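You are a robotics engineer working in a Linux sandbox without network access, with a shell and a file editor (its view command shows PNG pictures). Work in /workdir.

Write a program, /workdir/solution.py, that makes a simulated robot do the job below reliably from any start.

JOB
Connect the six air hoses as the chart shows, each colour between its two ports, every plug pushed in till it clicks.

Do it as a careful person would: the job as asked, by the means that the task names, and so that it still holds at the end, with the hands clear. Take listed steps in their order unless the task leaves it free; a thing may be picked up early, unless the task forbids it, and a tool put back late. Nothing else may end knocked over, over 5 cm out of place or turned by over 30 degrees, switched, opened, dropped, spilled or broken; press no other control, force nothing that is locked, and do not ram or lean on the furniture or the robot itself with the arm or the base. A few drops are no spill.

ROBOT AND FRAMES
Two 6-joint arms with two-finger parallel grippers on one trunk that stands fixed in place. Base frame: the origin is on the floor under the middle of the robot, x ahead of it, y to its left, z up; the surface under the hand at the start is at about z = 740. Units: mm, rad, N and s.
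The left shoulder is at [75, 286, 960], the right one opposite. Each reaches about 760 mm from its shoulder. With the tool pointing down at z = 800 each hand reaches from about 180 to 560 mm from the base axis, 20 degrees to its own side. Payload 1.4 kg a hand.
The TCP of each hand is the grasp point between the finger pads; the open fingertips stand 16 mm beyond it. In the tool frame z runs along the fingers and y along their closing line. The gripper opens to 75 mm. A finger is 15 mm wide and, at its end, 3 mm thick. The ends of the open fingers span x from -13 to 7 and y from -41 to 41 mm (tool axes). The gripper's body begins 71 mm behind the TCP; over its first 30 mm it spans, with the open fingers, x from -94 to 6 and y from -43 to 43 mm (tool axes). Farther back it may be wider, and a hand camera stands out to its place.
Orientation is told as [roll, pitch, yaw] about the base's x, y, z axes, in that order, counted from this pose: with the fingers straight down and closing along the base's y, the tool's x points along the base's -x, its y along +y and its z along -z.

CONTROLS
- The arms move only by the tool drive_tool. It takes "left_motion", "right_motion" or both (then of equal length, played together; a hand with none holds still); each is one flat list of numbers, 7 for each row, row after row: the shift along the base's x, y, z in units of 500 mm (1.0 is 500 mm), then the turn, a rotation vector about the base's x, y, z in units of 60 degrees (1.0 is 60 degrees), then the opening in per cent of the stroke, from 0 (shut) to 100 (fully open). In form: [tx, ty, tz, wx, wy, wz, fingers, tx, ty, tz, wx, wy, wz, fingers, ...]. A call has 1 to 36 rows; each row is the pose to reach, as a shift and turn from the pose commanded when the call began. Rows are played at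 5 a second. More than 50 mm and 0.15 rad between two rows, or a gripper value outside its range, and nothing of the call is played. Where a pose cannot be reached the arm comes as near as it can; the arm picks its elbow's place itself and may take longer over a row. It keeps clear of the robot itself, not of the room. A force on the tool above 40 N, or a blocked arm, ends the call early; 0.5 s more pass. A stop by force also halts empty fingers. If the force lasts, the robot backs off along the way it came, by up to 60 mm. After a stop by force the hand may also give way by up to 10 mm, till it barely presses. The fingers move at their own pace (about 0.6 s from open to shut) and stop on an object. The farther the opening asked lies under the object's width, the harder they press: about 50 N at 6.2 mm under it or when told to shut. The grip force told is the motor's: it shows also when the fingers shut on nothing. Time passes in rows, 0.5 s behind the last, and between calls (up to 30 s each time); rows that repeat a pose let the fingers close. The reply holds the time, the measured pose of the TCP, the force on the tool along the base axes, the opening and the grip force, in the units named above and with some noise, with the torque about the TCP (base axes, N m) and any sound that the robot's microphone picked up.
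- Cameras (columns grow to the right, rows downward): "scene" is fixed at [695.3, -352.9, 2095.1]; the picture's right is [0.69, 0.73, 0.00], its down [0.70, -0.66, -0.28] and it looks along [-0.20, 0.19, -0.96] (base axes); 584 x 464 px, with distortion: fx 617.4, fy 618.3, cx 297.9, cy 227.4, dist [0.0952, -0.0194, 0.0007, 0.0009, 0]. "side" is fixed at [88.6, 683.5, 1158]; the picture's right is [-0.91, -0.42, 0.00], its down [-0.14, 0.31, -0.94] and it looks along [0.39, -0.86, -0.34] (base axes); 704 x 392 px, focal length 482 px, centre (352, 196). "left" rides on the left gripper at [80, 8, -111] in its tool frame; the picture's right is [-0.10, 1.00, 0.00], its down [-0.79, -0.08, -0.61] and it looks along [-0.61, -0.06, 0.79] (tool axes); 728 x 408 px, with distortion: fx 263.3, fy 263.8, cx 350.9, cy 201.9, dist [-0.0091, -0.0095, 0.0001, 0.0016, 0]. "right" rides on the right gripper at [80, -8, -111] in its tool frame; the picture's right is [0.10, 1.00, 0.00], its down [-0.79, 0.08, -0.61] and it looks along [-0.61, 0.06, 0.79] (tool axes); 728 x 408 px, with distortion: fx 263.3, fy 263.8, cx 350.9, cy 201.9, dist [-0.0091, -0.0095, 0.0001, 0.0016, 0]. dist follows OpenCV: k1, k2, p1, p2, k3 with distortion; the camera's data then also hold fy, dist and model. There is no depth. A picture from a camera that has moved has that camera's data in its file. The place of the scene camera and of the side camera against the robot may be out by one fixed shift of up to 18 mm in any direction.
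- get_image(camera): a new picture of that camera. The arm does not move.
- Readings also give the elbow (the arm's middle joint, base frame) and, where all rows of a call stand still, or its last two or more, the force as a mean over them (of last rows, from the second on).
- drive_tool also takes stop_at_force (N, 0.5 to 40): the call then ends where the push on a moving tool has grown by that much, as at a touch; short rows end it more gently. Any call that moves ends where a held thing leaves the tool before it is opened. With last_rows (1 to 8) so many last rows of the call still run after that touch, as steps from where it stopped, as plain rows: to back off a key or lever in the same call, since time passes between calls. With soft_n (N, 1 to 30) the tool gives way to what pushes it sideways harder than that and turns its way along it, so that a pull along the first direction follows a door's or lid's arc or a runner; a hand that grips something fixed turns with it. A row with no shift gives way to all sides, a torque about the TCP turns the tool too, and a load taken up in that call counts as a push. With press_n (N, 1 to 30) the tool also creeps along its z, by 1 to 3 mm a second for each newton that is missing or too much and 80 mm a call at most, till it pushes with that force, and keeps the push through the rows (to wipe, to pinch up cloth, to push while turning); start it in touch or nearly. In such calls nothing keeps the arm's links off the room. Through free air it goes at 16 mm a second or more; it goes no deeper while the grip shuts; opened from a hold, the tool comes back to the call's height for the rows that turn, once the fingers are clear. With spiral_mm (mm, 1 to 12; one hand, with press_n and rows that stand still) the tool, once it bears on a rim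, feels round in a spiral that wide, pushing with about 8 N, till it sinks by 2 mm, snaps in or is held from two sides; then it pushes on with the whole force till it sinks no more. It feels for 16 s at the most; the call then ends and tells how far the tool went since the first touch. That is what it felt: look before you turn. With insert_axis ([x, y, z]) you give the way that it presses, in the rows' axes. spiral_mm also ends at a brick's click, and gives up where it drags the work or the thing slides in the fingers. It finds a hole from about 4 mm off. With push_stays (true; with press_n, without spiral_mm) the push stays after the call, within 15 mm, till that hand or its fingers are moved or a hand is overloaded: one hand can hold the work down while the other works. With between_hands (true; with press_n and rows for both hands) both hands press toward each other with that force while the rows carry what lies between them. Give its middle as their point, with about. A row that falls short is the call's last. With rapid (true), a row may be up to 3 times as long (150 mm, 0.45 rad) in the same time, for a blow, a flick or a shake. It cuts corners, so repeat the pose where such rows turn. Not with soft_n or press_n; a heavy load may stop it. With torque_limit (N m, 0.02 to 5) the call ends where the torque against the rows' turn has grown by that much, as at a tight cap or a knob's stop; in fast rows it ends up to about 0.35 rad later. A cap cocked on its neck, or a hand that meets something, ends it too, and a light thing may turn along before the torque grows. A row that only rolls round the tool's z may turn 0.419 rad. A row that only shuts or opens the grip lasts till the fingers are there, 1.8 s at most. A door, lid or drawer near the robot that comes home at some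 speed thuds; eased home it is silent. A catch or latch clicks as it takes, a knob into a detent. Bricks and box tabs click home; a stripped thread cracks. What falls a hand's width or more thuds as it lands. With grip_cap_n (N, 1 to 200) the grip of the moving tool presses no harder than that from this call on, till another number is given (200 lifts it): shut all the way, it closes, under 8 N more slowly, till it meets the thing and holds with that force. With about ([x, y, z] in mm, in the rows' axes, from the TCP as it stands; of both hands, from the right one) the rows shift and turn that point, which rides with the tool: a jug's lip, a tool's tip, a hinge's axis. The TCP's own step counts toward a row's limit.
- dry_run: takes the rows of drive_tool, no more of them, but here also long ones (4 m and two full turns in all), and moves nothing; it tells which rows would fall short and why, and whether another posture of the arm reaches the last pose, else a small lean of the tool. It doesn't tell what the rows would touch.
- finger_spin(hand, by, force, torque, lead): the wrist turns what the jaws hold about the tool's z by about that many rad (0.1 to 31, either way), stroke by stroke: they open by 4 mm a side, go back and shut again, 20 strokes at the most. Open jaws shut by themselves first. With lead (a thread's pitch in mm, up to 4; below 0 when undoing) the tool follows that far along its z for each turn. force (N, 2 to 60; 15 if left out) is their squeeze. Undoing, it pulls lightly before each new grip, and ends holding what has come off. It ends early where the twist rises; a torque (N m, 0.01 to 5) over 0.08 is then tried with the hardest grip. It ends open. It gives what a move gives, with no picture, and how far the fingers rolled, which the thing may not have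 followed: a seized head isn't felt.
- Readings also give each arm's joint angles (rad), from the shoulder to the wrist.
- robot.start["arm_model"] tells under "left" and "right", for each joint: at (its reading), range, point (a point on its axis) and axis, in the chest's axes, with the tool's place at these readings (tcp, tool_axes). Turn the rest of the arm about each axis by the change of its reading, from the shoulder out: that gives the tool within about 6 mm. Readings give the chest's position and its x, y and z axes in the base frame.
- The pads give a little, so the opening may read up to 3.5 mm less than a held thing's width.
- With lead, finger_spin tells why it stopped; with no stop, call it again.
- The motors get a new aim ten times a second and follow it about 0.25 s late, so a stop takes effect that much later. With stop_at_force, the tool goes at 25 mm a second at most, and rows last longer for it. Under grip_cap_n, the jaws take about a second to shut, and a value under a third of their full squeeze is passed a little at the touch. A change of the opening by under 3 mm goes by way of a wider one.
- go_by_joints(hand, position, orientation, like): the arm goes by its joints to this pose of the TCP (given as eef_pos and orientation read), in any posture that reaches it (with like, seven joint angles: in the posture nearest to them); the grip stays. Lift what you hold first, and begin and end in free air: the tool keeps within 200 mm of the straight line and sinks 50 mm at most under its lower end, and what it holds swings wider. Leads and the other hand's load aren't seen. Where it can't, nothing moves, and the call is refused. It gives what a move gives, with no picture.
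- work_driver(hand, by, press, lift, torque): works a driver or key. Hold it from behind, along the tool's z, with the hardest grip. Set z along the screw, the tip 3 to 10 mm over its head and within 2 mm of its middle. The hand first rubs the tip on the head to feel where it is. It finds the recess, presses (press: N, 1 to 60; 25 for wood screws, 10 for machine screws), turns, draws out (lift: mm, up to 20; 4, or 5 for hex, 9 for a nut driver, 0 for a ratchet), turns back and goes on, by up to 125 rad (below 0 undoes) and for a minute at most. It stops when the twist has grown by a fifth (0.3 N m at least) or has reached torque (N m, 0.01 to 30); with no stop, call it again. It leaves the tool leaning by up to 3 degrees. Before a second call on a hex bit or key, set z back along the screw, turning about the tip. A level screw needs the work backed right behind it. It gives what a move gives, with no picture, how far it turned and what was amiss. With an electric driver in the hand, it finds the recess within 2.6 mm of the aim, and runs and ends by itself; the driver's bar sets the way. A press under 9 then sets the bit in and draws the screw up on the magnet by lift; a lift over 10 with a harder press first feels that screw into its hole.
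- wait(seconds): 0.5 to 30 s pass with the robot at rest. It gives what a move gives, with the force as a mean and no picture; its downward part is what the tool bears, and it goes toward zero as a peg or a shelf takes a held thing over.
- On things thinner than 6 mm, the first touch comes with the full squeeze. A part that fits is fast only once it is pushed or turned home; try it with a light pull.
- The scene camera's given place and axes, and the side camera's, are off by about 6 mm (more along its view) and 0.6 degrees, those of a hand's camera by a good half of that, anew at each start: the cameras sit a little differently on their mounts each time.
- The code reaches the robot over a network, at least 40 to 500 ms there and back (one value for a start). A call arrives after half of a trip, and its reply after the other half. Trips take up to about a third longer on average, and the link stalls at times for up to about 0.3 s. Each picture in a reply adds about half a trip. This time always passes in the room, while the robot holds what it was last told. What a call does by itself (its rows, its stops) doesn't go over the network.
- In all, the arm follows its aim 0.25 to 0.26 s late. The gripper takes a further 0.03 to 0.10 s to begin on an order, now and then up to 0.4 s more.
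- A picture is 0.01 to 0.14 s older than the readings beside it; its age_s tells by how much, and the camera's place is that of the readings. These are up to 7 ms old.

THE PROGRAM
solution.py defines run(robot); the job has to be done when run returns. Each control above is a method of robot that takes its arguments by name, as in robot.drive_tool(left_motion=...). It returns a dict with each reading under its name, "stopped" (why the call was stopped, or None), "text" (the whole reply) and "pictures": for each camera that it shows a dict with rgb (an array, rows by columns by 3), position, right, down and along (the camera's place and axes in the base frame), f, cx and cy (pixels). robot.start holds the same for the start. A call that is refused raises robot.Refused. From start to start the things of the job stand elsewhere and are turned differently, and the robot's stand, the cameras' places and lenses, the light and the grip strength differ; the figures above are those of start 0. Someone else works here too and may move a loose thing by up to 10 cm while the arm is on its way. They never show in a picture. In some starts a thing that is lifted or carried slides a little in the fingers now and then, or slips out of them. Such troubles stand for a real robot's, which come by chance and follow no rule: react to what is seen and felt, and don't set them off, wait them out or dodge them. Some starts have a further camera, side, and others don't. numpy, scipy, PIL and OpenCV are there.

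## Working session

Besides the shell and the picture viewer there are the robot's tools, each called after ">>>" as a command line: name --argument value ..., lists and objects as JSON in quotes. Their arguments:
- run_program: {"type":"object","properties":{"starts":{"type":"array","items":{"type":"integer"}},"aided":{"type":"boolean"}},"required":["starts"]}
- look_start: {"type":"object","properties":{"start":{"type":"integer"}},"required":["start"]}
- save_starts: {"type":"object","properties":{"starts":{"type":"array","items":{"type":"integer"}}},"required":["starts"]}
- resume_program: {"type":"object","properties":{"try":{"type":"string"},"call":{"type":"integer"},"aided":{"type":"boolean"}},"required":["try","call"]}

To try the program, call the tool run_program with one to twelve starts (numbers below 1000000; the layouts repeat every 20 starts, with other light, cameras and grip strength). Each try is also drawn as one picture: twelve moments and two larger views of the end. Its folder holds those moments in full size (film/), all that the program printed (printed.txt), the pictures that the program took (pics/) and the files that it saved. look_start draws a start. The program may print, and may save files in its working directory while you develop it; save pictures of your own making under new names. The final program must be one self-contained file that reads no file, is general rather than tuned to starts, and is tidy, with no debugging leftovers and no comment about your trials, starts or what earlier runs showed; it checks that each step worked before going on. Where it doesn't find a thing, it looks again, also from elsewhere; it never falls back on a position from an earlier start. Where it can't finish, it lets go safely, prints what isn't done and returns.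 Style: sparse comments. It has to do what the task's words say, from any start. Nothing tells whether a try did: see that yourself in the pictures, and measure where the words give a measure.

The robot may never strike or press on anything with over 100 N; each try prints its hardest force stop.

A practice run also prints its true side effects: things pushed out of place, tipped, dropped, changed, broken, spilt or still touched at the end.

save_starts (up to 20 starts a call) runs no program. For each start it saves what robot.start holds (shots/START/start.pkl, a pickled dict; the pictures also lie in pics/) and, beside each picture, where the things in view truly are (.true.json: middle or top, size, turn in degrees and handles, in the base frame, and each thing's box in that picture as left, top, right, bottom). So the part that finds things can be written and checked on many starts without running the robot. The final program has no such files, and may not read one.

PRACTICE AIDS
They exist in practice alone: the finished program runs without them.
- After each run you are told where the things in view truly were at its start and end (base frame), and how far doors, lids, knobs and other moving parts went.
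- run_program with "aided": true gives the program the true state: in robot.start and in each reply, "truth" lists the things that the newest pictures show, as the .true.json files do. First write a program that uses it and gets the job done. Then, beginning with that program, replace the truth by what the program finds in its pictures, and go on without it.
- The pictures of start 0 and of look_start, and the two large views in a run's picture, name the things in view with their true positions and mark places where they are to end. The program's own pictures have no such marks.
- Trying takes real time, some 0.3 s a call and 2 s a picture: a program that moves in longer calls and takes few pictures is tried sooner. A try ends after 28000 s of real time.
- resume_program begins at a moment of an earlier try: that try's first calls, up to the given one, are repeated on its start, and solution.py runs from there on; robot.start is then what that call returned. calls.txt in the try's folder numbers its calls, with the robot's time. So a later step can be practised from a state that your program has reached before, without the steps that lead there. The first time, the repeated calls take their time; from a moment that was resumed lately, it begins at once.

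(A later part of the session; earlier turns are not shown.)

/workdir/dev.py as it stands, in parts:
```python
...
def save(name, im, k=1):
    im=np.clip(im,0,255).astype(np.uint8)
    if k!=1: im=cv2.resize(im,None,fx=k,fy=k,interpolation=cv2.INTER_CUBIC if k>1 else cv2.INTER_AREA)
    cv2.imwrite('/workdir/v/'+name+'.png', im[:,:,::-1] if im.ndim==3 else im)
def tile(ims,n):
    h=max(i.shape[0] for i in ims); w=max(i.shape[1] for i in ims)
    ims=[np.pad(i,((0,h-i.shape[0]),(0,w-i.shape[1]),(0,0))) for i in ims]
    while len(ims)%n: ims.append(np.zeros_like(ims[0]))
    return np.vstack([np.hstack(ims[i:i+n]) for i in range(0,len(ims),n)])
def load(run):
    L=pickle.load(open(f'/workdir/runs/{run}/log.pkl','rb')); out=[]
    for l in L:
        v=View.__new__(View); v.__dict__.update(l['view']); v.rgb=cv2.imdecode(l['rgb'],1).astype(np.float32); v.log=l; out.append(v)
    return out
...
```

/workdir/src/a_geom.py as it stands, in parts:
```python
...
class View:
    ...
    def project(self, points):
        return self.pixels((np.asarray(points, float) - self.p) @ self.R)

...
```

View /workdir/v/a.png

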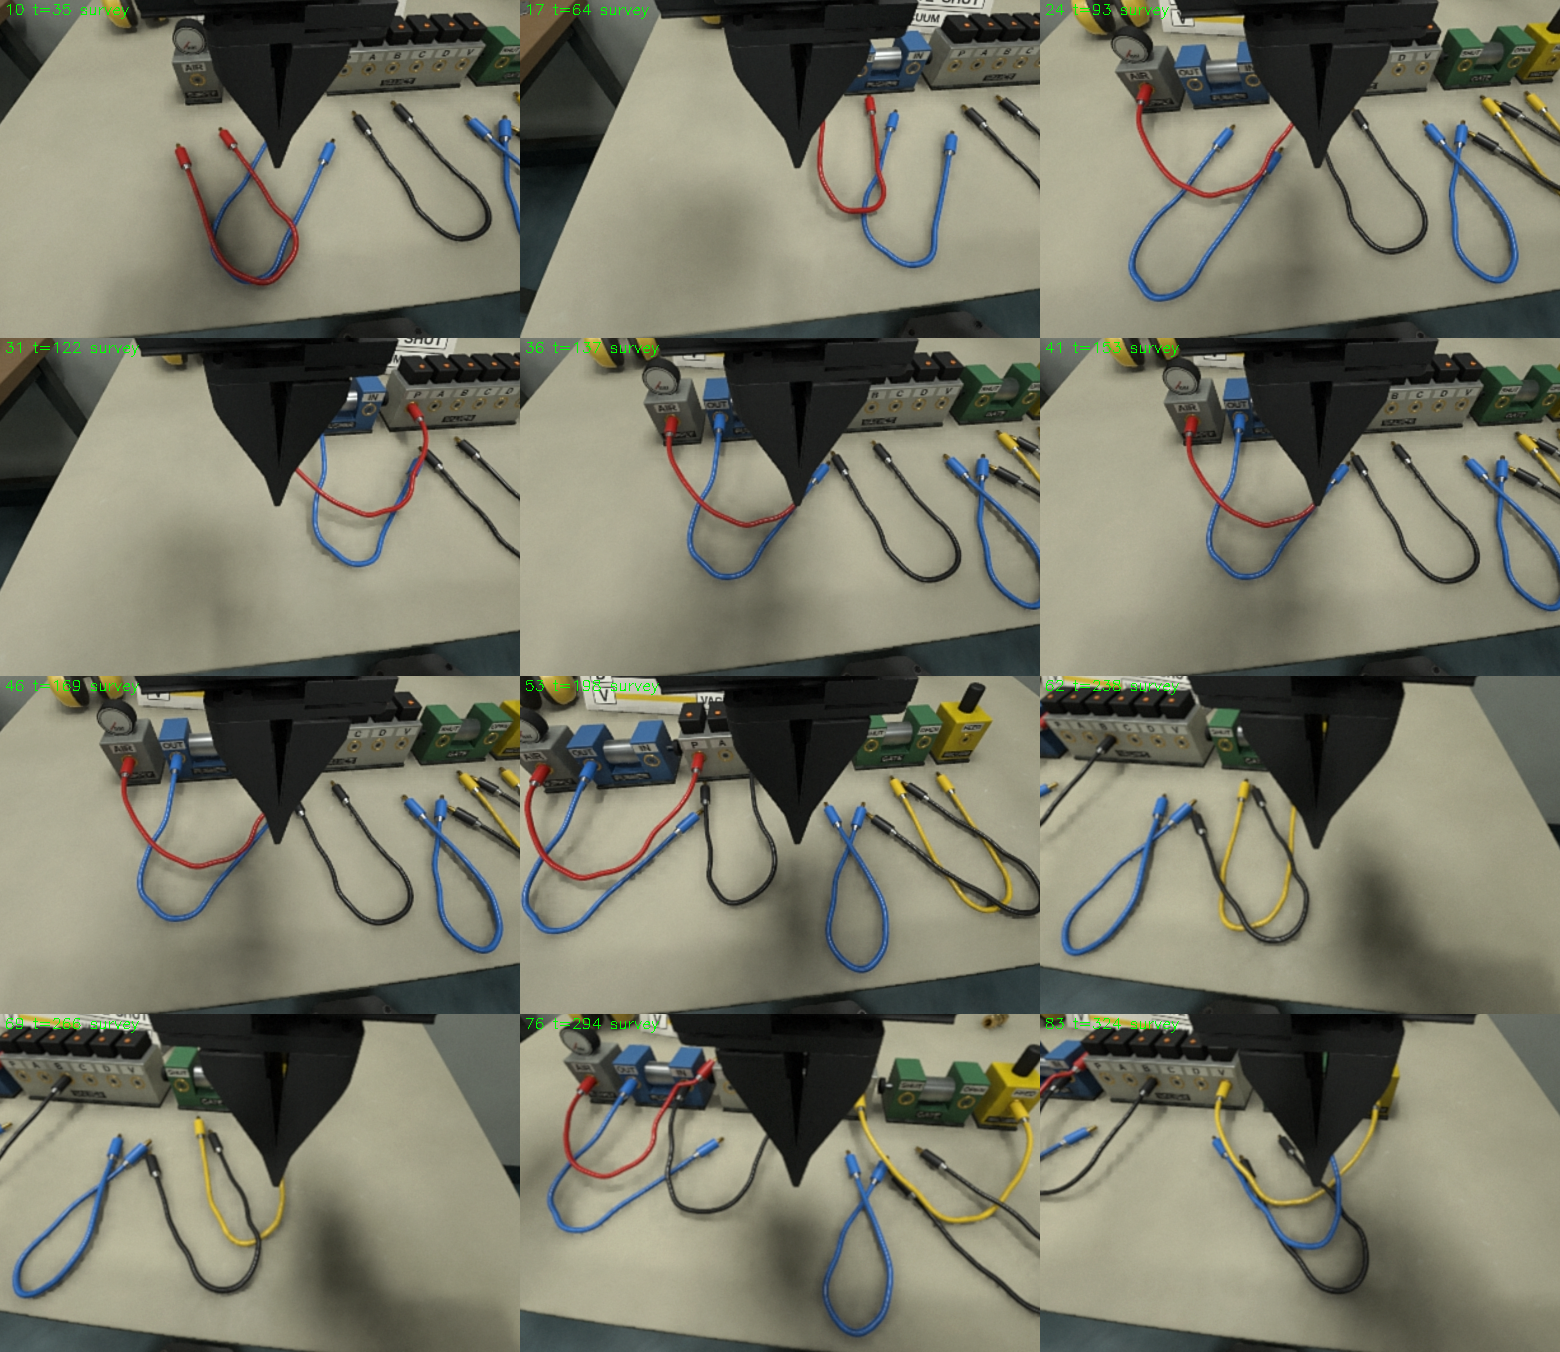

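```bash
cd /workdir && cat > cv_.py <<'E'
from dev import *
# close views round the fingers: run, indices
ims=[]
for arg in sys.argv[1:]:
    run,sel=arg.split(':'); V=load(run)
    for i in [int(a) for a in sel.split(',')]:
        v=V[i]; u=v.project(v.tcp+v.axes@[0,0,22]); im=cv2.getRectSubPix(v.rgb,(156,140),(float(u[0]),float(u[1])))
        im=cv2.resize(im[::-1,::-1],None,fx=2,fy=2,interpolation=cv2.INTER_CUBIC)
        im=np.clip(255*(np.clip(im,0,255)/np.percentile(v.rgb,90)*.8)**.75,0,255).astype(np.uint8)
        cv2.putText(im,'%s %d t=%.0f %s w%.1f'%(run[9:],i,v.log['reply']['clock'],v.log['tag'],v.width),(4,14),0,.45,(0,255,0),1); ims.append(im)
save('a',tile(ims,5))
E
grep -n "^  look\|^R\|plan\|hover\|short\|bad" runs/006_start14/debug.txt | awk '/look (3[3-5]|5[5-9]|6[01]|8[5-9]|9[0-9]) /||!/look/' | cut -c1-170 | sed -n '14,24p;38,52p;70,110p'; python cv_.py 006_start14:33,34,35,55,56,57,58,59,60,61,85,86,87,88,89
```

```text
122:  look 33 call 92 left marks 34 tcp [-168.7  196.2  174.3] [-0.1 -0.1  0.3] slack [ 0.2  0.2 -0.3] [-0.  -0.   0.1] cpu 0.1
124:  look 34 call 94 left marks 28 tcp [-169.7  355.3  174.4] [ 0.1 -0.2  0.3] slack [-0.2  0.  -0. ] [-0.  -0.1  0.1] cpu 0.1
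126: plan ('blue', 'A', 'OUT') A left plug [-83.6 104.2   7.   -0.7   0. ] score 0.46 cost 35.1 met 34.0 hit 0.0 -12.5 24.0 0.0 21.0 3.0
128:  look 35 call 96 left marks 13 tcp [-91.7 115.4  69.2] [  0.4 -23.7 -39.4] slack [-0.3 -0.4 -0.2] [ 0.1 -0.1 -0.1] cpu 0.1
129: hover [-86.  106.5   7.   -0.8   0. ] 0.26039030539492763
132:R A l cost 35.1 MISSED FAILED t=135
143: plan ('blue', 'A', 'OUT') A left plug [-83.8 104.3   7.    5.6   0. ] score 0.45 cost 33.0 met 31.9 hit 0.0 -12.5 24.0 0.0 21.0 3.0
146: hover [-85.9 106.2   7.    5.5   0. ] 0.24578203260898593
149:R A l cost 33.0 MISSED FAILED t=151
160: plan ('blue', 'A', 'OUT') A left plug [-83.9 104.    7.   -0.7   0. ] score 0.45 cost 34.2 met 33.1 hit 0.0 -12.5 24.0 0.0 21.0 3.0
163: hover [-85.9 106.    7.   -0.8   0. ] 0.2400095616777738
217:  look 59 call 159 left marks 22 tcp [-52.8 140.3  47.2] [ -3.5 -27.2  -0.9] slack [-2.6 -4.9 -1.2] [-0.7 -0.2 -0.9] cpu 0.1
222:  look 60 call 162 left marks 19 tcp [-47.8 165.   56.5] [  1.5 -31.1   0.4] slack [-0.1  1.6 -1.9] [-0.  -0.3 -0. ] cpu 0.1
225:  look 61 call 165 left marks 21 tcp [-47.2 155.6  55.2] [  0.4 -29.    0. ] slack [-0.6  0.9 -1.4] [ 0.1 -0.3  0. ] cpu 0.1
234:R IN l cost 60.1 picked in t=234
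240: plan ('yellow', 'V', 'FEED') FEED right plug [ -54.  -260.7    7.     0.     0. ] score 0.75 cost 0.0 met 0.0 hit 0.0 -9.0 24.0 0.0 24.0 0.0
241: plan ('yellow', 'V', 'FEED') V right plug [ -54.5 -188.4    7.     0.1    0. ] score 0.73 cost 12.4 met 9.5 hit 0.2 -9.0 24.0 -14.0 21.0 3.0
244: hover [ -53.3 -260.9    7.     0.     0. ] 0.8493709817528726
248: short [-0.4  0.4 -0.2]
265:R FEED r cost 0.0 picked in t=264
271: plan ('yellow', 'V', 'FEED') V right plug [ -47.3 -186.4    7.     0.4    0. ] score 0.72 cost 2.4 met 1.6 hit 0.0 -9.0 24.0 0.0 21.0 3.0
274: hover [ -48.2 -186.7    7.     0.3    0. ] 0.8464534517377617
278: short [ 0.3 -0.7 -0. ]
295:R V r cost 2.4 picked in t=293
300: plan ('blue', 'C', 'OPEN') OPEN right plug [-93.7 -84.5   7.    0.2   0. ] score 0.63 cost 2.5 met 2.5 hit 0.0 -9.0 24.0 0.0 24.0 0.0
301: plan ('blue', 'C', 'OPEN') C left plug [-100.8 -116.6    8.1   -0.4    0.1] score 0.58 cost 32.1 met 29.8 hit 0.1 -12.5 24.0 -14.0 18.0 0.0
377:  look 96 call 273 left marks 19 tcp [-52.1 -31.5  59.8] [ -4.4 -30.1   1.5] slack [-1.1 -1.3 -1.4] [-0.1 -0.4 -0.3] cpu 0.2
380:  look 97 call 276 left marks 20 tcp [-44.7 -28.5  57.6] [ -1.9 -29.    0.2] slack [-1.6 -2.7 -0.9] [-0.2 -0.3 -0.5] cpu 0.1
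386:  drive call 280 t=395.9 left at [-89.9 -53.2  38.7] [-10.5 -34.6   5.9] lag [-20.3  19.5 -14.6] [ 4.8  4.9 -0.8] F [-0.8 -0.2  0.7] w 23.5 0.3 {'opening': 23, 'hold'
388:R C l cost 14.8 picked FAILED t=398
391:  look 98 call 284 right marks 23 tcp [-217.3 -238.5  177.1] [0.5 0.  0.1] slack [-0.2 -0.2  0.3] [ 0.1  0.1 -0.1] cpu 0.1
393:  look 99 call 286 right marks 16 tcp [-214.6  -76.6  176.5] [ 0.2 -0.5 -0.1] slack [ 0.  -0.1 -0. ] [ 0.  -0.  -0.1] cpu 0.1
395: plan ('blue', 'C', 'OPEN') C left plug [-71.7 -53.6   7.    0.9   0. ] score 0.25 cost 48.6 met 45.4 hit 0.3 -9.0 30.0 -14.0 18.0 0.0
400: hover [-72.2 -53.9   7.    0.8   0. ] 0.43830358063181235
404: short [ 6.2 -0.3  9.3]
408: bad width 3.8
412:R C l cost 48.6 MISSED FAILED t=422
419: plan ('blue', 'C', 'OPEN') C left plug [-83.5 -53.9   7.    0.9   0. ] score 0.45 cost 38.2 met 35.2 hit 0.2 -9.0 24.0 -14.0 21.0 3.0
423: hover [-83.5 -53.8   7.    0.9   0. ] 0.7781704213470221
427: short [ 3.8 -3.8  2. ]
435:R C l cost 38.2 picked FAILED t=447
441: plan ('black', 'D', 'SHUT') D left plug [-62.6 -95.6   7.    0.6   0. ] score 0.65 cost 19.9 met 18.6 hit 0.0 -12.5 30.0 0.0 18.0 0.0
442: plan ('black', 'D', 'SHUT') SHUT right plug [ -35.8 -122.5   10.1    0.7   -0.3] score 0.63 cost 8.4 met 5.5 hit 0.0 -12.5 30.0 -14.0 21.0 -3.0
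443: plan ('black', 'D', 'SHUT') D left plug [-292.1 -222.8    7.    -1.6    0. ] score 0.47 cost 5.8 met 5.0 hit 0.0 -9.0 24.0 0.0 21.0 -3.0
448: plan ('black', 'D', 'SHUT') D left plug [-62.1 -95.3   7.5   0.6  -0.1] score 0.64 cost 21.6 met 20.9 hit 0.0 -12.5 24.0 0.0 18.0 0.0
449: plan ('black', 'D', 'SHUT') SHUT right plug [ -36.2 -122.2   10.8    0.7   -0.3] score 0.60 cost 4.0 met 1.1 hit 0.0 -12.5 30.0 -14.0 21.0 -3.0
450: plan ('black', 'D', 'SHUT') D left plug [-291.8 -201.8    7.    -1.6    0. ] score 0.47 cost 5.2 met 4.4 hit 0.0 -9.0 24.0 0.0 21.0 -3.0
451: plan ('black', 'D', 'SHUT') D left plug [-291.8 -188.9    7.    -1.7    0. ] score 0.43 cost 6.6 met 5.8 hit 0.0 -9.0 24.0 0.0 21.0 -3.0
454: hover [ -33.8 -121.5   10.8    0.8   -0.2] 0.8196234839657942
458: short [-0.7 -0.3  0.4]
499:R SHUT r cost 4.0 picked in t=510
505: plan ('black', 'D', 'SHUT') D left plug [-54.8 -72.1   7.    0.3   0. ] score 0.49 cost 17.9 met 13.2 hit 0.4 -12.5 30.0 14.0 21.0 -3.0
509: hover [-53.7 -72.2   7.    0.3   0. ] 0.6492901429533958
513: short [1.6 1.8 8.2]
517: bad width 0.0
521:R D l cost 17.9 MISSED FAILED t=532
527: plan ('black', 'D', 'SHUT') D left plug [-52.8 -73.7   7.    0.3   0. ] score 0.55 cost 61.1 met 56.4 hit 0.4 -12.5 30.0 14.0 21.0 -3.0
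530: hover [-52.6 -73.7   7.    0.3   0. ] 0.60726403221488
534: short [4.  1.3 8.6]
542:R D l cost 61.1 picked FAILED t=550
```

View /workdir/v/a.png

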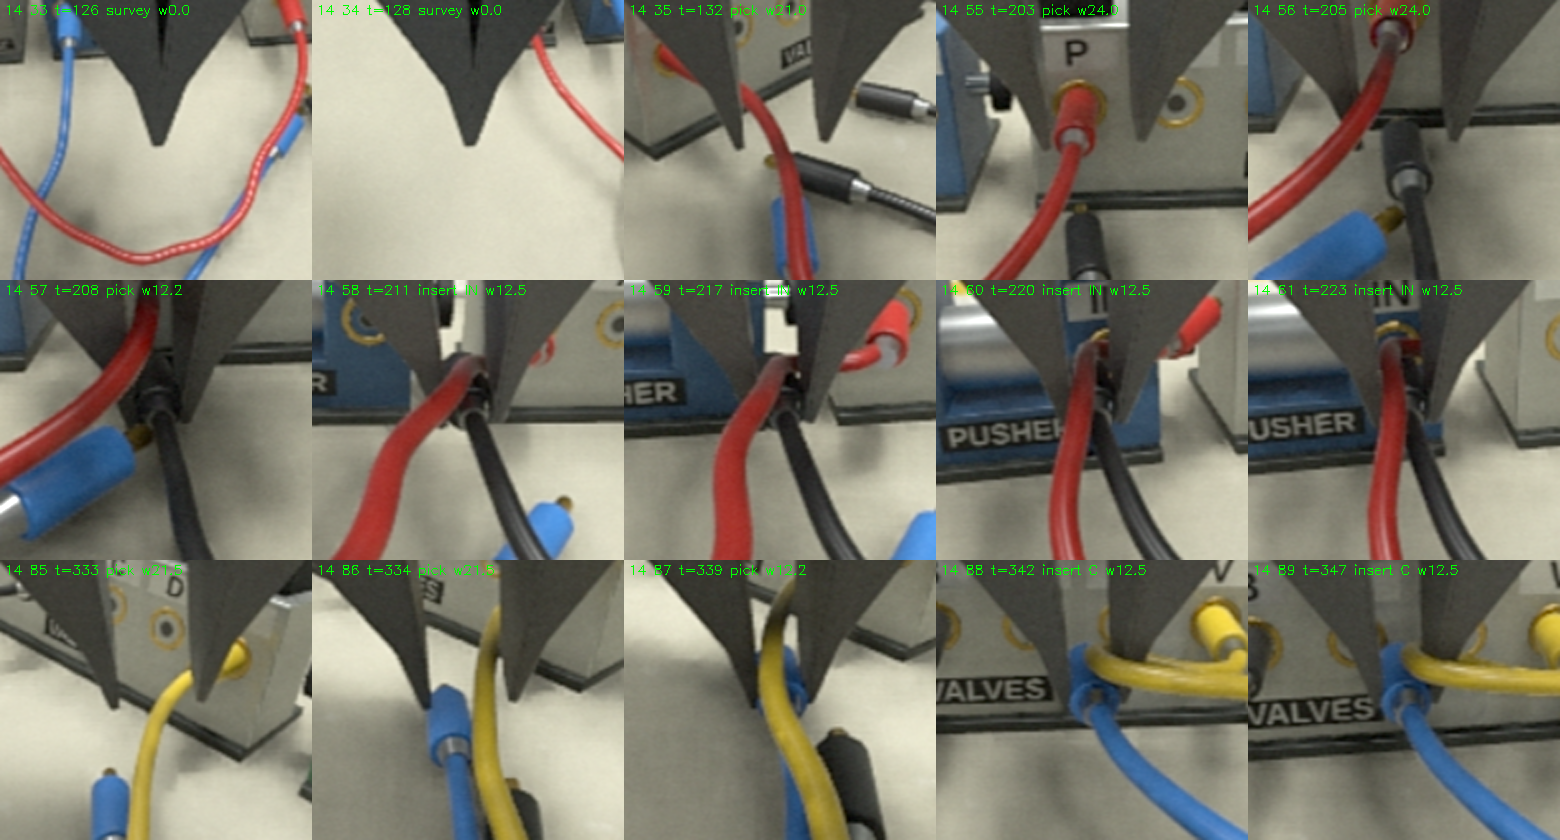

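```bash
cd /workdir && ls && wc -l src/*.py dbg.py && cat src/a_geom.py src/b_rack.py
```

```text
cam.py
cv_.py
dbg.py
dev.py
exp1.py
exp2.py
exp3.py
lib0.py
m1.py
m10.py
m11.py
m12.py
m13.py
m14.py
m15.py
m2.pkl
m2.py
m3.pkl
m3.py
m4.py
m5.py
m6.py
m7.py
m8.py
m9.py
pics
runs
shots
solution.py
src
start0
sv.py
v
   94 src/a_geom.py
  152 src/b_rack.py
  172 src/c_sight.py
   53 src/c_trace.py
  217 src/d_hand.py
  132 src/e_plan.py
  255 src/f_job.py
   44 dbg.py
 1119 total
"""Connects six air hoses. Places are in the rack frame: the origin is on the table under the
middle of the valve block's face, with x into the face, y to the left and z up (mm)."""
import cv2
import numpy as np
from scipy import ndimage
from scipy.optimize import least_squares
from scipy.spatial.transform import Rotation

PORTS = {'AIR': 300, 'OUT': 235, 'IN': 155, 'P': 90, 'A': 54, 'B': 18, 'C': -18, 'D': -54, 'V': -90,
         'SHUT': -155, 'OPEN': -235, 'FEED': -300}
CHART = [('red', 'P', 'AIR'), ('blue', 'A', 'OUT'), ('black', 'B', 'IN'),
         ('blue', 'C', 'OPEN'), ('black', 'D', 'SHUT'), ('yellow', 'V', 'FEED')]
PORT_Z, HOLE_Z = 43.5, 45.
DOWN = np.diag([-1., 1., -1.])
EX, EY, EZ = np.eye(3)


def rot(vector):
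    return Rotation.from_rotvec(vector).as_matrix()


def turn_of(matrix):
    return Rotation.from_matrix(matrix).as_rotvec()


def unit(vector):
    return vector / np.linalg.norm(vector, axis=-1, keepdims=True)


def skew(v):
    return np.array([[0, -v[2], v[1]], [v[2], 0, -v[0]], [-v[1], v[0], 0]])


def peak(score):
    """Value, column and row of a map's maximum, to a fraction of a cell; None at the rim."""
    _, value, _, (u, v) = cv2.minMaxLoc(score)
    if not (0 < u < score.shape[1] - 1 and 0 < v < score.shape[0] - 1):
        return None
    return value, u + vertex(*score[v, u - 1:u + 2]), v + vertex(*score[v - 1:v + 2, u])


def vertex(a, b, c):
    return float((a - c) / (2 * min(a - 2 * b + c, -1e-9)))


class View:
    """A picture with its camera's place p and axes R (columns: right, down, along)."""

    def __init__(self, picture):
        self.rgb = picture['rgb'].astype(np.float32)
        self.p = np.array(picture['position'], float)
        u, _, vt = np.linalg.svd(np.array([picture[k] for k in ('right', 'down', 'along')], float).T)
        self.R = u @ vt
        self.K = np.array([[picture['f'], 0, picture['cx']], [0, picture.get('fy', picture['f']), picture['cy']],
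                           [0, 0, 1.]])
        self.dist = np.array(picture.get('dist', np.zeros(5)), float)

    def pixels(self, q):
        depth = np.maximum(q[..., 2], 1e-3)
        x, y = q[..., 0] / depth, q[..., 1] / depth
        k1, k2, p1, p2, k3 = self.dist
        r2 = np.minimum(x * x + y * y, 3.2)
        gain = 1 + r2 * (k1 + r2 * (k2 + r2 * k3))
        far = np.where(r2 < 3.2, 1., 0.)
        u = x * gain + far * (2 * p1 * x * y + p2 * (r2 + 2 * x * x))
        v = y * gain + far * (p1 * (r2 + 2 * y * y) + 2 * p2 * x * y)
        return np.stack([self.K[0, 0] * u + self.K[0, 2], self.K[1, 1] * v + self.K[1, 2]], -1)

    def project(self, points):
        return self.pixels((np.asarray(points, float) - self.p) @ self.R)

    def rays(self, uv):
        flat = cv2.undistortPoints(np.asarray(uv, float).reshape(-1, 1, 2), self.K, self.dist).reshape(-1, 2)
        return np.c_[flat, np.ones(len(flat))] @ self.R.T

    def inside(self, uv, margin=0):
        h, w = self.rgb.shape[:2]
        return (uv[..., 0] > margin) & (uv[..., 0] < w - 1 - margin) & (uv[..., 1] > margin) & (uv[..., 1] < h - 1 - margin)

    def sample(self, uv, image=None):
        image = self.rgb if image is None else image
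        flat = np.clip(uv, -50, 2000).astype(np.float32).reshape(-1, 2)
        grid = np.pad(flat, ((0, -len(flat) % 256), (0, 0))).reshape(-1, 256, 2)
        out = cv2.remap(image, grid, None, cv2.INTER_LINEAR)
        return out.reshape((-1,) + image.shape[2:])[:len(flat)].reshape(uv.shape[:-1] + image.shape[2:])

    def grid(self, corner, across, down, width, height):
        u, v = np.meshgrid(np.arange(width), np.arange(height))
        return self.project(np.asarray(corner, float) + u[..., None] * across + v[..., None] * down)

    def face(self, y, z, half_w, half_h, scale, x=0.):
        """The upright plane at x round (y, z), seen square on, with scale cells to the mm."""
        return self.sample(self.grid([x, y + half_w, z + half_h], -EY / scale, -EZ / scale,
                                     int(2 * half_w * scale) + 1, int(2 * half_h * scale) + 1))


GREY, BLUE, GREEN, YELLOW = (105, 103, 92), (35, 75, 120), (40, 85, 45), (165, 142, 20)
BLOCKS = [('SUPPLY', 300, 50, 47, GREY), ('PUSHER', 195, 112, 53, BLUE), ('VALVES', 0, 220, 53, GREY),
          ('GATE', -195, 112, 34.5, GREEN), ('VACUUM', -300, 50, 47.5, YELLOW)]
LETTERING = {'AIR': (23, 9), 'OUT': (26, 8.6), 'IN': (12.3, 9), 'P': (7.7, 9), 'A': (9.2, 9), 'B': (8.3, 9),
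             'C': (9, 9.2), 'D': (8.5, 9), 'V': (9, 9), 'SHUT': (25.5, 7), 'OPEN': (25.7, 7), 'FEED': (25.5, 7.4)}
LABEL_Z, PLATE_Z = PORT_Z + 21, PORT_Z - 27.2
DOT_X, DOT_Z, FOOT_X = 19.3, 97.3, -5.


def paint_rack():
    """The rack's front at 4 cells to the mm, from y = 340 and z = 90."""
    y, z = np.meshgrid(340 - np.arange(2721) / 4, 90 - np.arange(361) / 4)
    front = np.zeros(y.shape + (3,), np.float32) + 90

    def box(yc, zc, w, h):
        return (abs(y - yc) <= w / 2) & (abs(z - zc) <= h / 2)

    def write(text, yc, zc, w, h, colour):
        ink = np.zeros((140, 110 * len(text)), np.uint8)
        cv2.putText(ink, text, (10, 115), cv2.FONT_HERSHEY_SIMPLEX, 4, 255, 16)
        left, top, cols, rows = cv2.boundingRect(ink)
        area = box(yc, zc, w, h)
        ink = cv2.resize(ink[top:top + rows, left:left + cols], (area.any(0).sum(), area.any(1).sum()),
                         interpolation=cv2.INTER_AREA).reshape(-1, 1) / 255
        front[area] = front[area] * (1 - ink) + ink * colour

    for name, yc, width, plate, colour in BLOCKS:
        front[box(yc, 40, width, 68)] = colour
        front[box(yc, PLATE_Z, plate, 11.5)] = 28
        write(name, yc, PLATE_Z, plate - 5, 7.3, 105)
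    for name, yc in PORTS.items():
        front[box(yc, LABEL_Z, 30, 13.2)] = (120, 117, 106) if len(name) == 1 else (135, 132, 120)
        write(name, yc, LABEL_Z, *LETTERING[name], 25)
        radius = np.hypot(y - yc, z - PORT_Z)
        front[(radius > 7.7) & (radius < 10.5)] = (140, 112, 50)
        front[radius < 4] = 42
    return cv2.GaussianBlur(front, (0, 0), 2.6)


class Rack:
    """Finds where a hand camera stands from the rings, labels, valve dots and feet of the rack."""

    def __init__(self):
        front = paint_rack()
        spots = [(name, y, PORT_Z, 12, 12) for name, y in PORTS.items()]
        spots += [(None, y, LABEL_Z, *((8, 6) if len(name) == 1 else (15, 8))) for name, y in PORTS.items()]
        spots += [(None, y, PLATE_Z, int(plate / 2) + 2, 8) for _, y, _, plate, _ in BLOCKS]
        self.marks = []
        for port, y, z, w, h in spots:
            patch = cv2.getRectSubPix(front, (8 * w + 1, 8 * h + 1), ((340 - y) * 4., (90 - z) * 4.))
            self.marks.append((port, y, z, w, h, {1: patch[::4, ::4].copy(), 2: patch[::2, ::2].copy()}))
        self.filled = set()

    def visible(self):
        return [m for m in self.marks if m[0] not in self.filled]

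    def vote(self, view, reach):
        """Shifts and rolls the camera to where most marks match; reach is how far off it may be."""
        side, up = int(reach) + 8, int(min(reach, 45)) + 8
        scales = np.arange(.84, 1.2, .04) if reach > 60 else np.arange(.96, 1.05, .04) if reach > 15 else [1.]
        rolls = np.arange(-.09, .1, .03) if reach > 60 else [-.03, 0., .03] if reach > 15 else [0.]
        pad_w, pad_h = (110, 55) if reach > 60 else (25, 15) if reach > 15 else (0, 0)
        maps = []
        for _, y, z, w, h, patch in self.visible():
            if abs(y - view.p[1]) < 300 + reach:
                seen = view.face(y, z, w + side + pad_w, h + up + pad_h, 1)
                score = cv2.matchTemplate(seen + np.random.rand(*seen.shape).astype(np.float32), patch[1],
                                          cv2.TM_CCOEFF_NORMED)
                score = np.clip(score - .45, 0, 1)
                maps.append((y - view.p[1], z - PORT_Z, cv2.GaussianBlur(cv2.dilate(score, np.ones((5, 7))), (0, 0), 1.5)))
        best = (0, 0, 0, 1, 0)
        for scale in scales:
            for roll in rolls:
                total = np.zeros((2 * up + 1, 2 * side + 1), np.float32)
                for y, z, score in maps:
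                    u = int(np.clip(round(pad_w - (scale - 1) * y + roll * z), 0, 2 * pad_w))
                    v = int(np.clip(round(pad_h - (scale - 1) * z - roll * y), 0, 2 * pad_h))
                    total += score[v:v + 2 * up + 1, u:u + 2 * side + 1]
                _, value, _, (u, v) = cv2.minMaxLoc(total)
                best = max(best, (value, side - u, up - v, scale, roll))
        value, dy, dz, scale, roll = best
        if value > .5:
            seen = np.array([0, view.p[1] + dy, PORT_Z + dz])
            back = rot(-roll * EX)
            view.p = np.array([0, view.p[1], PORT_Z]) + back @ (view.p - seen) / scale
            view.R = back @ view.R

    def measure(self, view, reach):
        """Marks found within reach of where they should show: points, pixels and weights."""
        found = []
        for port, y, z, w, h, patch in self.visible():
            corners = view.project([[0, y + w, z], [0, y - w, z]])
            if not view.inside(corners, 2).all() or np.linalg.norm(corners[0] - corners[1]) < .9 * w:
                continue
            hit = peak(cv2.matchTemplate(view.face(y, z, w + reach, h + reach, 2), patch[2], cv2.TM_CCOEFF_NORMED))
            if hit and hit[0] > .62:
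                weight = (5 if port else 2.5) * min(1, .3 + (hit[0] - .62) * 3.5)
                found.append(([0, y, z], view.project([0, y + reach - hit[1] / 2, z + reach - hit[2] / 2]),
                              np.eye(2) * weight))
        if reach > 4:
            return found
        orange = cv2.GaussianBlur(view.rgb[..., 0] - 1.3 * view.rgb[..., 1], (0, 0), 1)
        for name, y in PORTS.items():
            uv = view.project([DOT_X, y, DOT_Z])
            if len(name) == 1 and view.inside(uv, 7):
                u, v = np.round(uv).astype(int)
                hit = peak(orange[v - 5:v + 6, u - 5:u + 6].copy())
                if hit and hit[0] > 12:
                    found.append(([DOT_X, y, DOT_Z], [u - 5 + hit[1], v - 5 + hit[2]], np.eye(2) * 2.5))
        for y in (300, 225, 165, 80, 27, -27, -80, -165, -225, -300):
            ends = view.project([[FOOT_X, y + 12, 0], [FOOT_X, y - 12, 0]])
            if not view.inside(ends, 6).all():
                continue
            strip = np.median(view.face(y, 0, 12, 5, 2, FOOT_X).sum(2), 1)
            slope = ndimage.gaussian_filter1d(strip, 1, order=1)
            k = 3 + np.argmax(slope[3:-3])
            if strip[-3] > 1.8 * strip[2:6].min() + 10 and slope[k] >= slope[k - 1:k + 2].max():
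                along = unit(ends[0] - ends[1])
                found.append(([FOOT_X, y, 0], view.project([FOOT_X, y, 5 - (k + vertex(*slope[k - 1:k + 2])) / 2]),
                              np.array([[along[1], -along[0]], [0, 0]]) * 2.5))
        return found

    def locate(self, view, spread, reach):
        """Corrects the view's pose, given its covariance (shift, turn); gives the picture's information."""
        p0, R0 = view.p.copy(), view.R.copy()
        prior = np.linalg.cholesky(np.linalg.inv(spread)).T
        self.vote(view, reach)
        change = np.r_[view.p - p0, turn_of(view.R @ R0.T)]
        for window in (9, 6, 3, 3) if reach > 15 else (5, 3):
            found = self.measure(view, window)
            if len(found) < 2:
                break
            points, seen, weights = (np.array(a, float) for a in zip(*found))

            def misses(d):
                return np.einsum('nij,nj->ni', weights, view.pixels((points - p0 - d[:3]) @ rot(d[3:]) @ R0) - seen)

            for soft in (6, 2):
                gain = 1 / np.sqrt(1 + (misses(change) ** 2).sum(1, keepdims=True) / (soft * window / 2) ** 2)
                change = least_squares(lambda d: np.r_[(misses(d) * gain).ravel(), prior @ d], change, method='lm').x
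            good = np.linalg.norm(misses(change), axis=1) < 3.5
            view.p, view.R = p0 + change[:3], rot(change[3:]) @ R0
        else:
            if good.sum() >= (15 if reach > 60 else 10 if reach > 15 else 5) and good.mean() > .5:
                fit = least_squares(lambda d: np.r_[misses(d)[good].ravel(), prior @ d], change, method='lm')
                view.p, view.R = p0 + fit.x[:3], rot(fit.x[3:]) @ R0
                view.marks = points[good], seen[good], weights[good]
                return fit.jac[:-6].T @ fit.jac[:-6]
        view.p, view.R, view.marks = p0, R0, None
        return None
```

```bash
cd /workdir && cat src/c_sight.py src/c_trace.py
```

```text
COLOURS = ('red', 'blue', 'black', 'yellow')
RADIUS, BODY, NOSE, TAIL = 7., 15., 27., 21.
FINGER_TIP = np.array([6., 1.6, 15.5])
FINGER = [np.array([[7, 0, 16], [7, 3, 16], [-9, 0, 16], [-9, 3, 16], [7, 0, -15], [7, 8.5, -15], [-32, 0, -15]]),
          np.array([[7, 0, -15], [7, 8.5, -15], [-32, 0, -15], [7, 0, -50], [7, 23, -50], [-58, 0, -48]]),
          np.array([[7, 0, -50], [7, 23, -50], [-58, 0, -48], [-94, 0, -56], [7, 25, -80], [7, 0, -80], [-94, 25, -80]])]


def finger_tips(view, mount):
    """Sides (+1, -1) and pixels of the fingertips that show clearly against a light ground."""
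    tips = []
    for side in (1, -1):
        corner = view.p + view.axes @ ([FINGER_TIP[0], side * view.width / 2 + 12, -2] - mount)
        across, down = -view.axes[:, 1] / 5, view.axes[:, 2] / 5
        light = view.sample(view.grid(corner, across, down, 121, 161)).max(2)
        dark, ground = np.percentile(light, 3), np.median(light[-40:])
        parts, _ = ndimage.label(light < (dark + ground) / 2)
        top = np.bincount(parts[10, 25:96], minlength=2)[1:]
        if ground < 1.5 * dark or not top.any():
            continue
        finger = parts == top.argmax() + 1
        row = np.flatnonzero(finger.sum(1) >= 4).max()
        if 25 < row < 150 and 2.2 < finger[row - 9:row - 3].sum() / 30 < 4.2:
            column = np.nonzero(finger[row - 6:row + 1])[1].mean()
            tips.append((side, view.project(corner + column * across + (row + .5) * down)))
    return tips


def paint_colours(view):
    """Adds maps of each hose colour, of brass, and of what the fingers leave free."""
    free = np.ones(view.rgb.shape[:2], np.uint8)
    for side in (1, -1):
        for part in FINGER:
            uv = view.project(view.tcp + ((part + [0, view.width / 2, 0]) * [1, side, 1]) @ view.axes.T)
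            cv2.fillConvexPoly(free, cv2.convexHull(np.round(uv).astype(np.int32)), 0)
    view.free = cv2.erode(free, np.ones((4, 4))).astype(np.float32)
    smooth = cv2.GaussianBlur(view.rgb, (0, 0), .7)
    uv = view.grid([-15, 480, 0], -8 * EY, -6 * EX, 121, 40)
    table = view.sample(uv, smooth)[view.inside(uv) & (view.sample(uv, view.free) > .9)]
    table = table[table.min(1) > .55 * table.max(1)]
    if len(table) < 20:
        table = smooth.reshape(-1, 3)
    table = np.median(table[table.sum(1) >= np.median(table.sum(1))], 0)
    r, g, b = np.moveaxis(smooth / table, 2, 0)
    ground = cv2.morphologyEx(cv2.resize(np.minimum(r, b), None, fx=.25, fy=.25, interpolation=cv2.INTER_AREA),
                              cv2.MORPH_CLOSE, np.ones((15, 15)))
    ground = cv2.resize(cv2.GaussianBlur(np.clip(ground, .55, 1.15), (0, 0), 2), r.shape[::-1])
    maps = {'red': (r - np.maximum(g, b)) / (r + .1), 'blue': (b - r) / (b + .1),
            'yellow': (np.minimum(r, g) - b) / (g + .1)}
    maps = {k: np.clip((m - .12) / .42, 0, 1) for k, m in maps.items()}
    maps['brass'] = np.clip(((np.minimum(r, 1.25 * g) - b) / (r + .1) - .1) / .33, 0, 1)
    tinted = np.maximum.reduce([maps['red'], maps['blue'], maps['brass']])
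    maps['black'] = np.clip((.68 - np.maximum.reduce([r, g, b]) / ground) / .28, 0, 1) * (1 - tinted)
    maps['light'] = g / ground
    view.maps = {k: m.astype(np.float32) for k, m in maps.items()}
    return view


def heading(yaw, tilt=0.):
    return np.stack(np.broadcast_arrays(np.cos(yaw) * np.cos(tilt), np.sin(yaw) * np.cos(tilt), np.sin(tilt)), -1)


def plug_probes():
    """Rows of: along, sideways, up to the camera, shift by the slant of view, part, wanted, weight."""
    rows = [(s, w, 0, 0, 0, 1, 1.) for s in (-8, -2, 4, 10) for w in (-5.3, 0, 5.3)]
    rows += [(s, w, 0, 0, 0, 0, 1.) for s in (-10, -3, 4, 11) for w in (-8.7, 8.7)]
    for w in (-4.5, 0, 4.5):
        bulge = np.sqrt(RADIUS ** 2 - w * w)
        rows += [(BODY - 1.8, w, 0, bulge, 0, 1, 1.), (-BODY + 1.8, w, 0, 4.5 if w == 0 else 0, 0, 1, .7)]
    rows += [(BODY + 3, w, 0, 5, 0, 0, 1.5) for w in (-5.5, 5.5)]
    rows += [(BODY + 2, 0, 0, RADIUS, 1, 1, 2.5), (NOSE - 2, 0, 0, 1, 1, 1, 2.5), (NOSE + 3, 0, 0, 2, 1, 0, 1.5)]
    rows += [(-BODY - 2.5, w, 0, 3, 2, 0, 1.5) for w in (-1.3, 1.3)]
    rows += [(s, 0, 0, 0, 0, 1, 1.2) for s in (-TAIL - 3, -TAIL - 8)]
    rows += [(-TAIL - 2, w, 0, -4, 0, 0, 1.) for w in (-6, 6)]
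    return np.array(rows, float).T


PROBES = plug_probes()


def plug_fit(view, colour, poses):
    """Evidence and weight of evidence for plugs at poses (x, y, z of the body's middle, yaw, tilt)."""
    along, sideways, _, slant, part, wanted, weight = PROBES
    axis = heading(poses[:, 3], poses[:, 4])
    ray = unit(poses[:, :3] - view.p)
    side = np.cross(axis, ray)
    sine = np.maximum(np.linalg.norm(side, axis=1, keepdims=True), .3)
    lean = (axis * ray).sum(1, keepdims=True) / sine
    reach = along + slant * np.maximum(lean, 0)
    uv = view.project(poses[:, None, :3] + reach[..., None] * axis[:, None] + sideways[:, None] * (side / sine)[:, None])
    value = view.sample(uv, view.maps[colour])
    value[:, part == 1] = view.sample(uv[:, part == 1], view.maps['brass'])
    weights = weight * view.sample(uv, view.free) * view.inside(uv)
    weights[:, (part == 1) & (wanted == 1)] *= np.clip((2.3 - lean) / .8, 0, 1)
    return (weights * np.where(wanted, 2 * value - 1, 1 - 2 * value)).sum(1), weights.sum(1)


def plug_score(views, colour, poses):
    fits = np.array([plug_fit(view, colour, poses) for view in views])
    return fits[:, 0].sum(0) / (fits[:, 1].sum(0) + 6)


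def refine_plug(views, colour, pose, spread):
    """The best pose near the given one; spread tells how far each of its numbers may be off."""
    draw = np.random.default_rng(0)
    mean, shape = np.array(pose, float), np.diag(spread) * .8
    for _ in range(7):
        poses = mean + draw.normal(size=(260, 5)) @ shape
        poses[:, 2] = np.maximum(poses[:, 2], RADIUS - .7)
        cost = .004 * (((poses - pose) / spread) ** 2).sum(1)
        cost += .004 * np.maximum(RADIUS - 1 - poses[:, 2] + BODY * abs(poses[:, 4]), 0) ** 2
        cost += .03 * np.tanh((poses[:, 2] - RADIUS) / 4) ** 2 + .03 * np.tanh(poses[:, 4] / .15) ** 2
        best = poses[np.argsort(cost - plug_score(views, colour, poses))[:30]]
        mean = best.mean(0)
        shape = np.linalg.cholesky(1.6 * np.cov(best.T) + 1e-3 * np.diag(spread) ** 2).T
    return mean, plug_score(views, colour, mean[None])[0]


class Plug:
    def __init__(self, colour, pose, score):
        pose = np.array(pose, float)
        pose[4] += .045
        if pose[2] < RADIUS + 1 and abs(pose[4]) < .1:
            pose[2], pose[4] = RADIUS, 0
        self.colour, self.pose, self.score = colour, pose, score
        self.p, self.axis = pose[:3], heading(pose[3], pose[4])

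    def at(self, along):
        return self.p + np.multiply.outer(along, self.axis)


def find_plugs(views, colours=COLOURS):
    """Loose plugs on the table before the rack, best first."""
    plugs = []
    disc = cv2.getStructuringElement(cv2.MORPH_ELLIPSE, (5, 5)).astype(np.float32)
    yaws = np.radians(np.arange(-180, 180, 12))
    for colour in colours:
        starts = []
        for view in views:
            uv = view.grid([-14, 560, RADIUS], -2 * EY, -2 * EX, 561, 160)
            thick = cv2.filter2D(view.sample(uv, view.maps[colour] * view.free), -1, disc / disc.sum())
            bare = cv2.blur(view.sample(uv, (view.maps['light'] > .75).astype(np.float32)), (25, 25))
            rows, columns = np.nonzero((thick > .8) & (bare > .2))
            if not len(rows):
                continue
            poses = np.zeros((len(rows), len(yaws), 5))
            poses[..., 0], poses[..., 1] = (-14 - 2 * rows)[:, None], (560 - 2 * columns)[:, None]
            poses[..., 2], poses[..., 3] = RADIUS, yaws
            poses = poses.reshape(-1, 5)
            scores = np.concatenate([plug_score([view], colour, poses[k:k + 20000]) for k in range(0, len(poses), 20000)])
            for _ in range(8):
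                k = scores.argmax()
                if scores[k] < .38:
                    break
                starts.append((scores[k], view, poses[k]))
                scores[(np.linalg.norm(poses[:, :2] - poses[k, :2], axis=1) < 12) & (np.cos(poses[:, 3] - poses[k, 3]) > .6)] = -1
        found = []
        for _, view, pose in sorted(starts, key=lambda s: -s[0]):
            if any(np.linalg.norm(p.p - pose[:3]) < 5 and p.axis @ heading(pose[3]) > .9 for p in found):
                continue
            raised = np.tile(pose, (8, 1))
            raised[:, :3] += np.outer(np.arange(8) * 2.5, (view.p - pose[:3]) / (view.p[2] - RADIUS))
            pose = raised[np.argmax(plug_score(views, colour, raised) - .004 * np.arange(8))]
            found.append(Plug(colour, *refine_plug(views, colour, pose, np.array([3, 3, 3, .15, .1]))))
        plugs += found
    kept = []
    for plug in sorted(plugs, key=lambda p: -p.score):
        if plug.score > .35 and not any(p.colour == plug.colour and np.linalg.norm(p.p - plug.p) < 11.5 for p in kept):
            kept.append(plug)
    return kept


HOSE, STEP = 350., 5.


def shown(views, colour, points):
    """Per view: how much each point shows the colour, and whether it is in sight there."""
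    pixels = [view.project(points) for view in views]
    return (np.array([view.sample(uv, view.maps[colour]) for view, uv in zip(views, pixels)]),
            np.array([view.sample(uv, view.free) * view.inside(uv) for view, uv in zip(views, pixels)]))


def trace(views, plug, length):
    """Beam search along the plug's hose; per step the places (x, y, z, yaw), their costs and parents."""
    bends, rises = (a.ravel() for a in np.meshgrid(np.radians([0, -8, 8, -18, 18, -32, 32]), [0, -1.8, 1.8]))
    effort = 2.2 * bends ** 2 + .04 * abs(rises)
    beam, cost = np.r_[plug.at(-TAIL), plug.pose[3] + np.pi][None], np.zeros(1)
    steps = [(beam, cost, None)]
    for _ in range(int(length / STEP)):
        parent = np.repeat(np.arange(len(beam)), len(bends))
        yaw = (beam[:, 3:] + bends).ravel()
        points = beam[parent, :3] + STEP * heading(yaw)
        points[:, 2] = np.clip((beam[:, 2:3] + rises).ravel(), 3, 75)
        core, sight = shown(views, plug.colour, points)
        flanks = [shown(views, plug.colour, points + side * heading(yaw + np.pi / 2))[0] for side in (-6, 6)]
        match = (sight * (core - .5 * np.minimum(*flanks))).sum(0) + .4 * .3
        total = (cost[:, None] + effort).ravel() + 1 - match / (sight.sum(0) + .3) + 3 * (points[:, 0] > -2)
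        order = np.argsort(total)[:2500]
        cells = np.round(np.c_[points[order] / [2.5, 2.5, 3.6], yaw[order] / .25]).astype(int) @ [1, 500, 250000, 25000000]
        keep = order[np.sort(np.unique(cells, return_index=True)[1])[:400]]
        beam, cost = np.c_[points[keep], yaw[keep]], total[keep]
        steps.append((beam, cost, parent[keep]))
    return steps


def course(steps, index=0):
    """The places along one traced way, from the plug on."""
    places = []
    for beam, _, parent in steps[::-1]:
        places.append(beam[index])
        index = None if parent is None else parent[index]
    return np.array(places[::-1])


def link_cost(steps, other):
    """Mean cost of the best traced way that ends in the other plug, with its step and place in the beam."""
    best = (np.inf, 0, 0)
    for k in range(int(.9 * HOSE / STEP), len(steps)):
        beam, cost, _ = steps[k]
        miss = np.linalg.norm((beam[:, :3] - other.at(-TAIL)) * [1, 1, .5], axis=1) / STEP
        total = (cost + 1.5 * miss + 4 * (1 - np.cos(beam[:, 3] - other.pose[3]))) / k
        best = min(best, (total.min(), k, total.argmin()))
    return best
```

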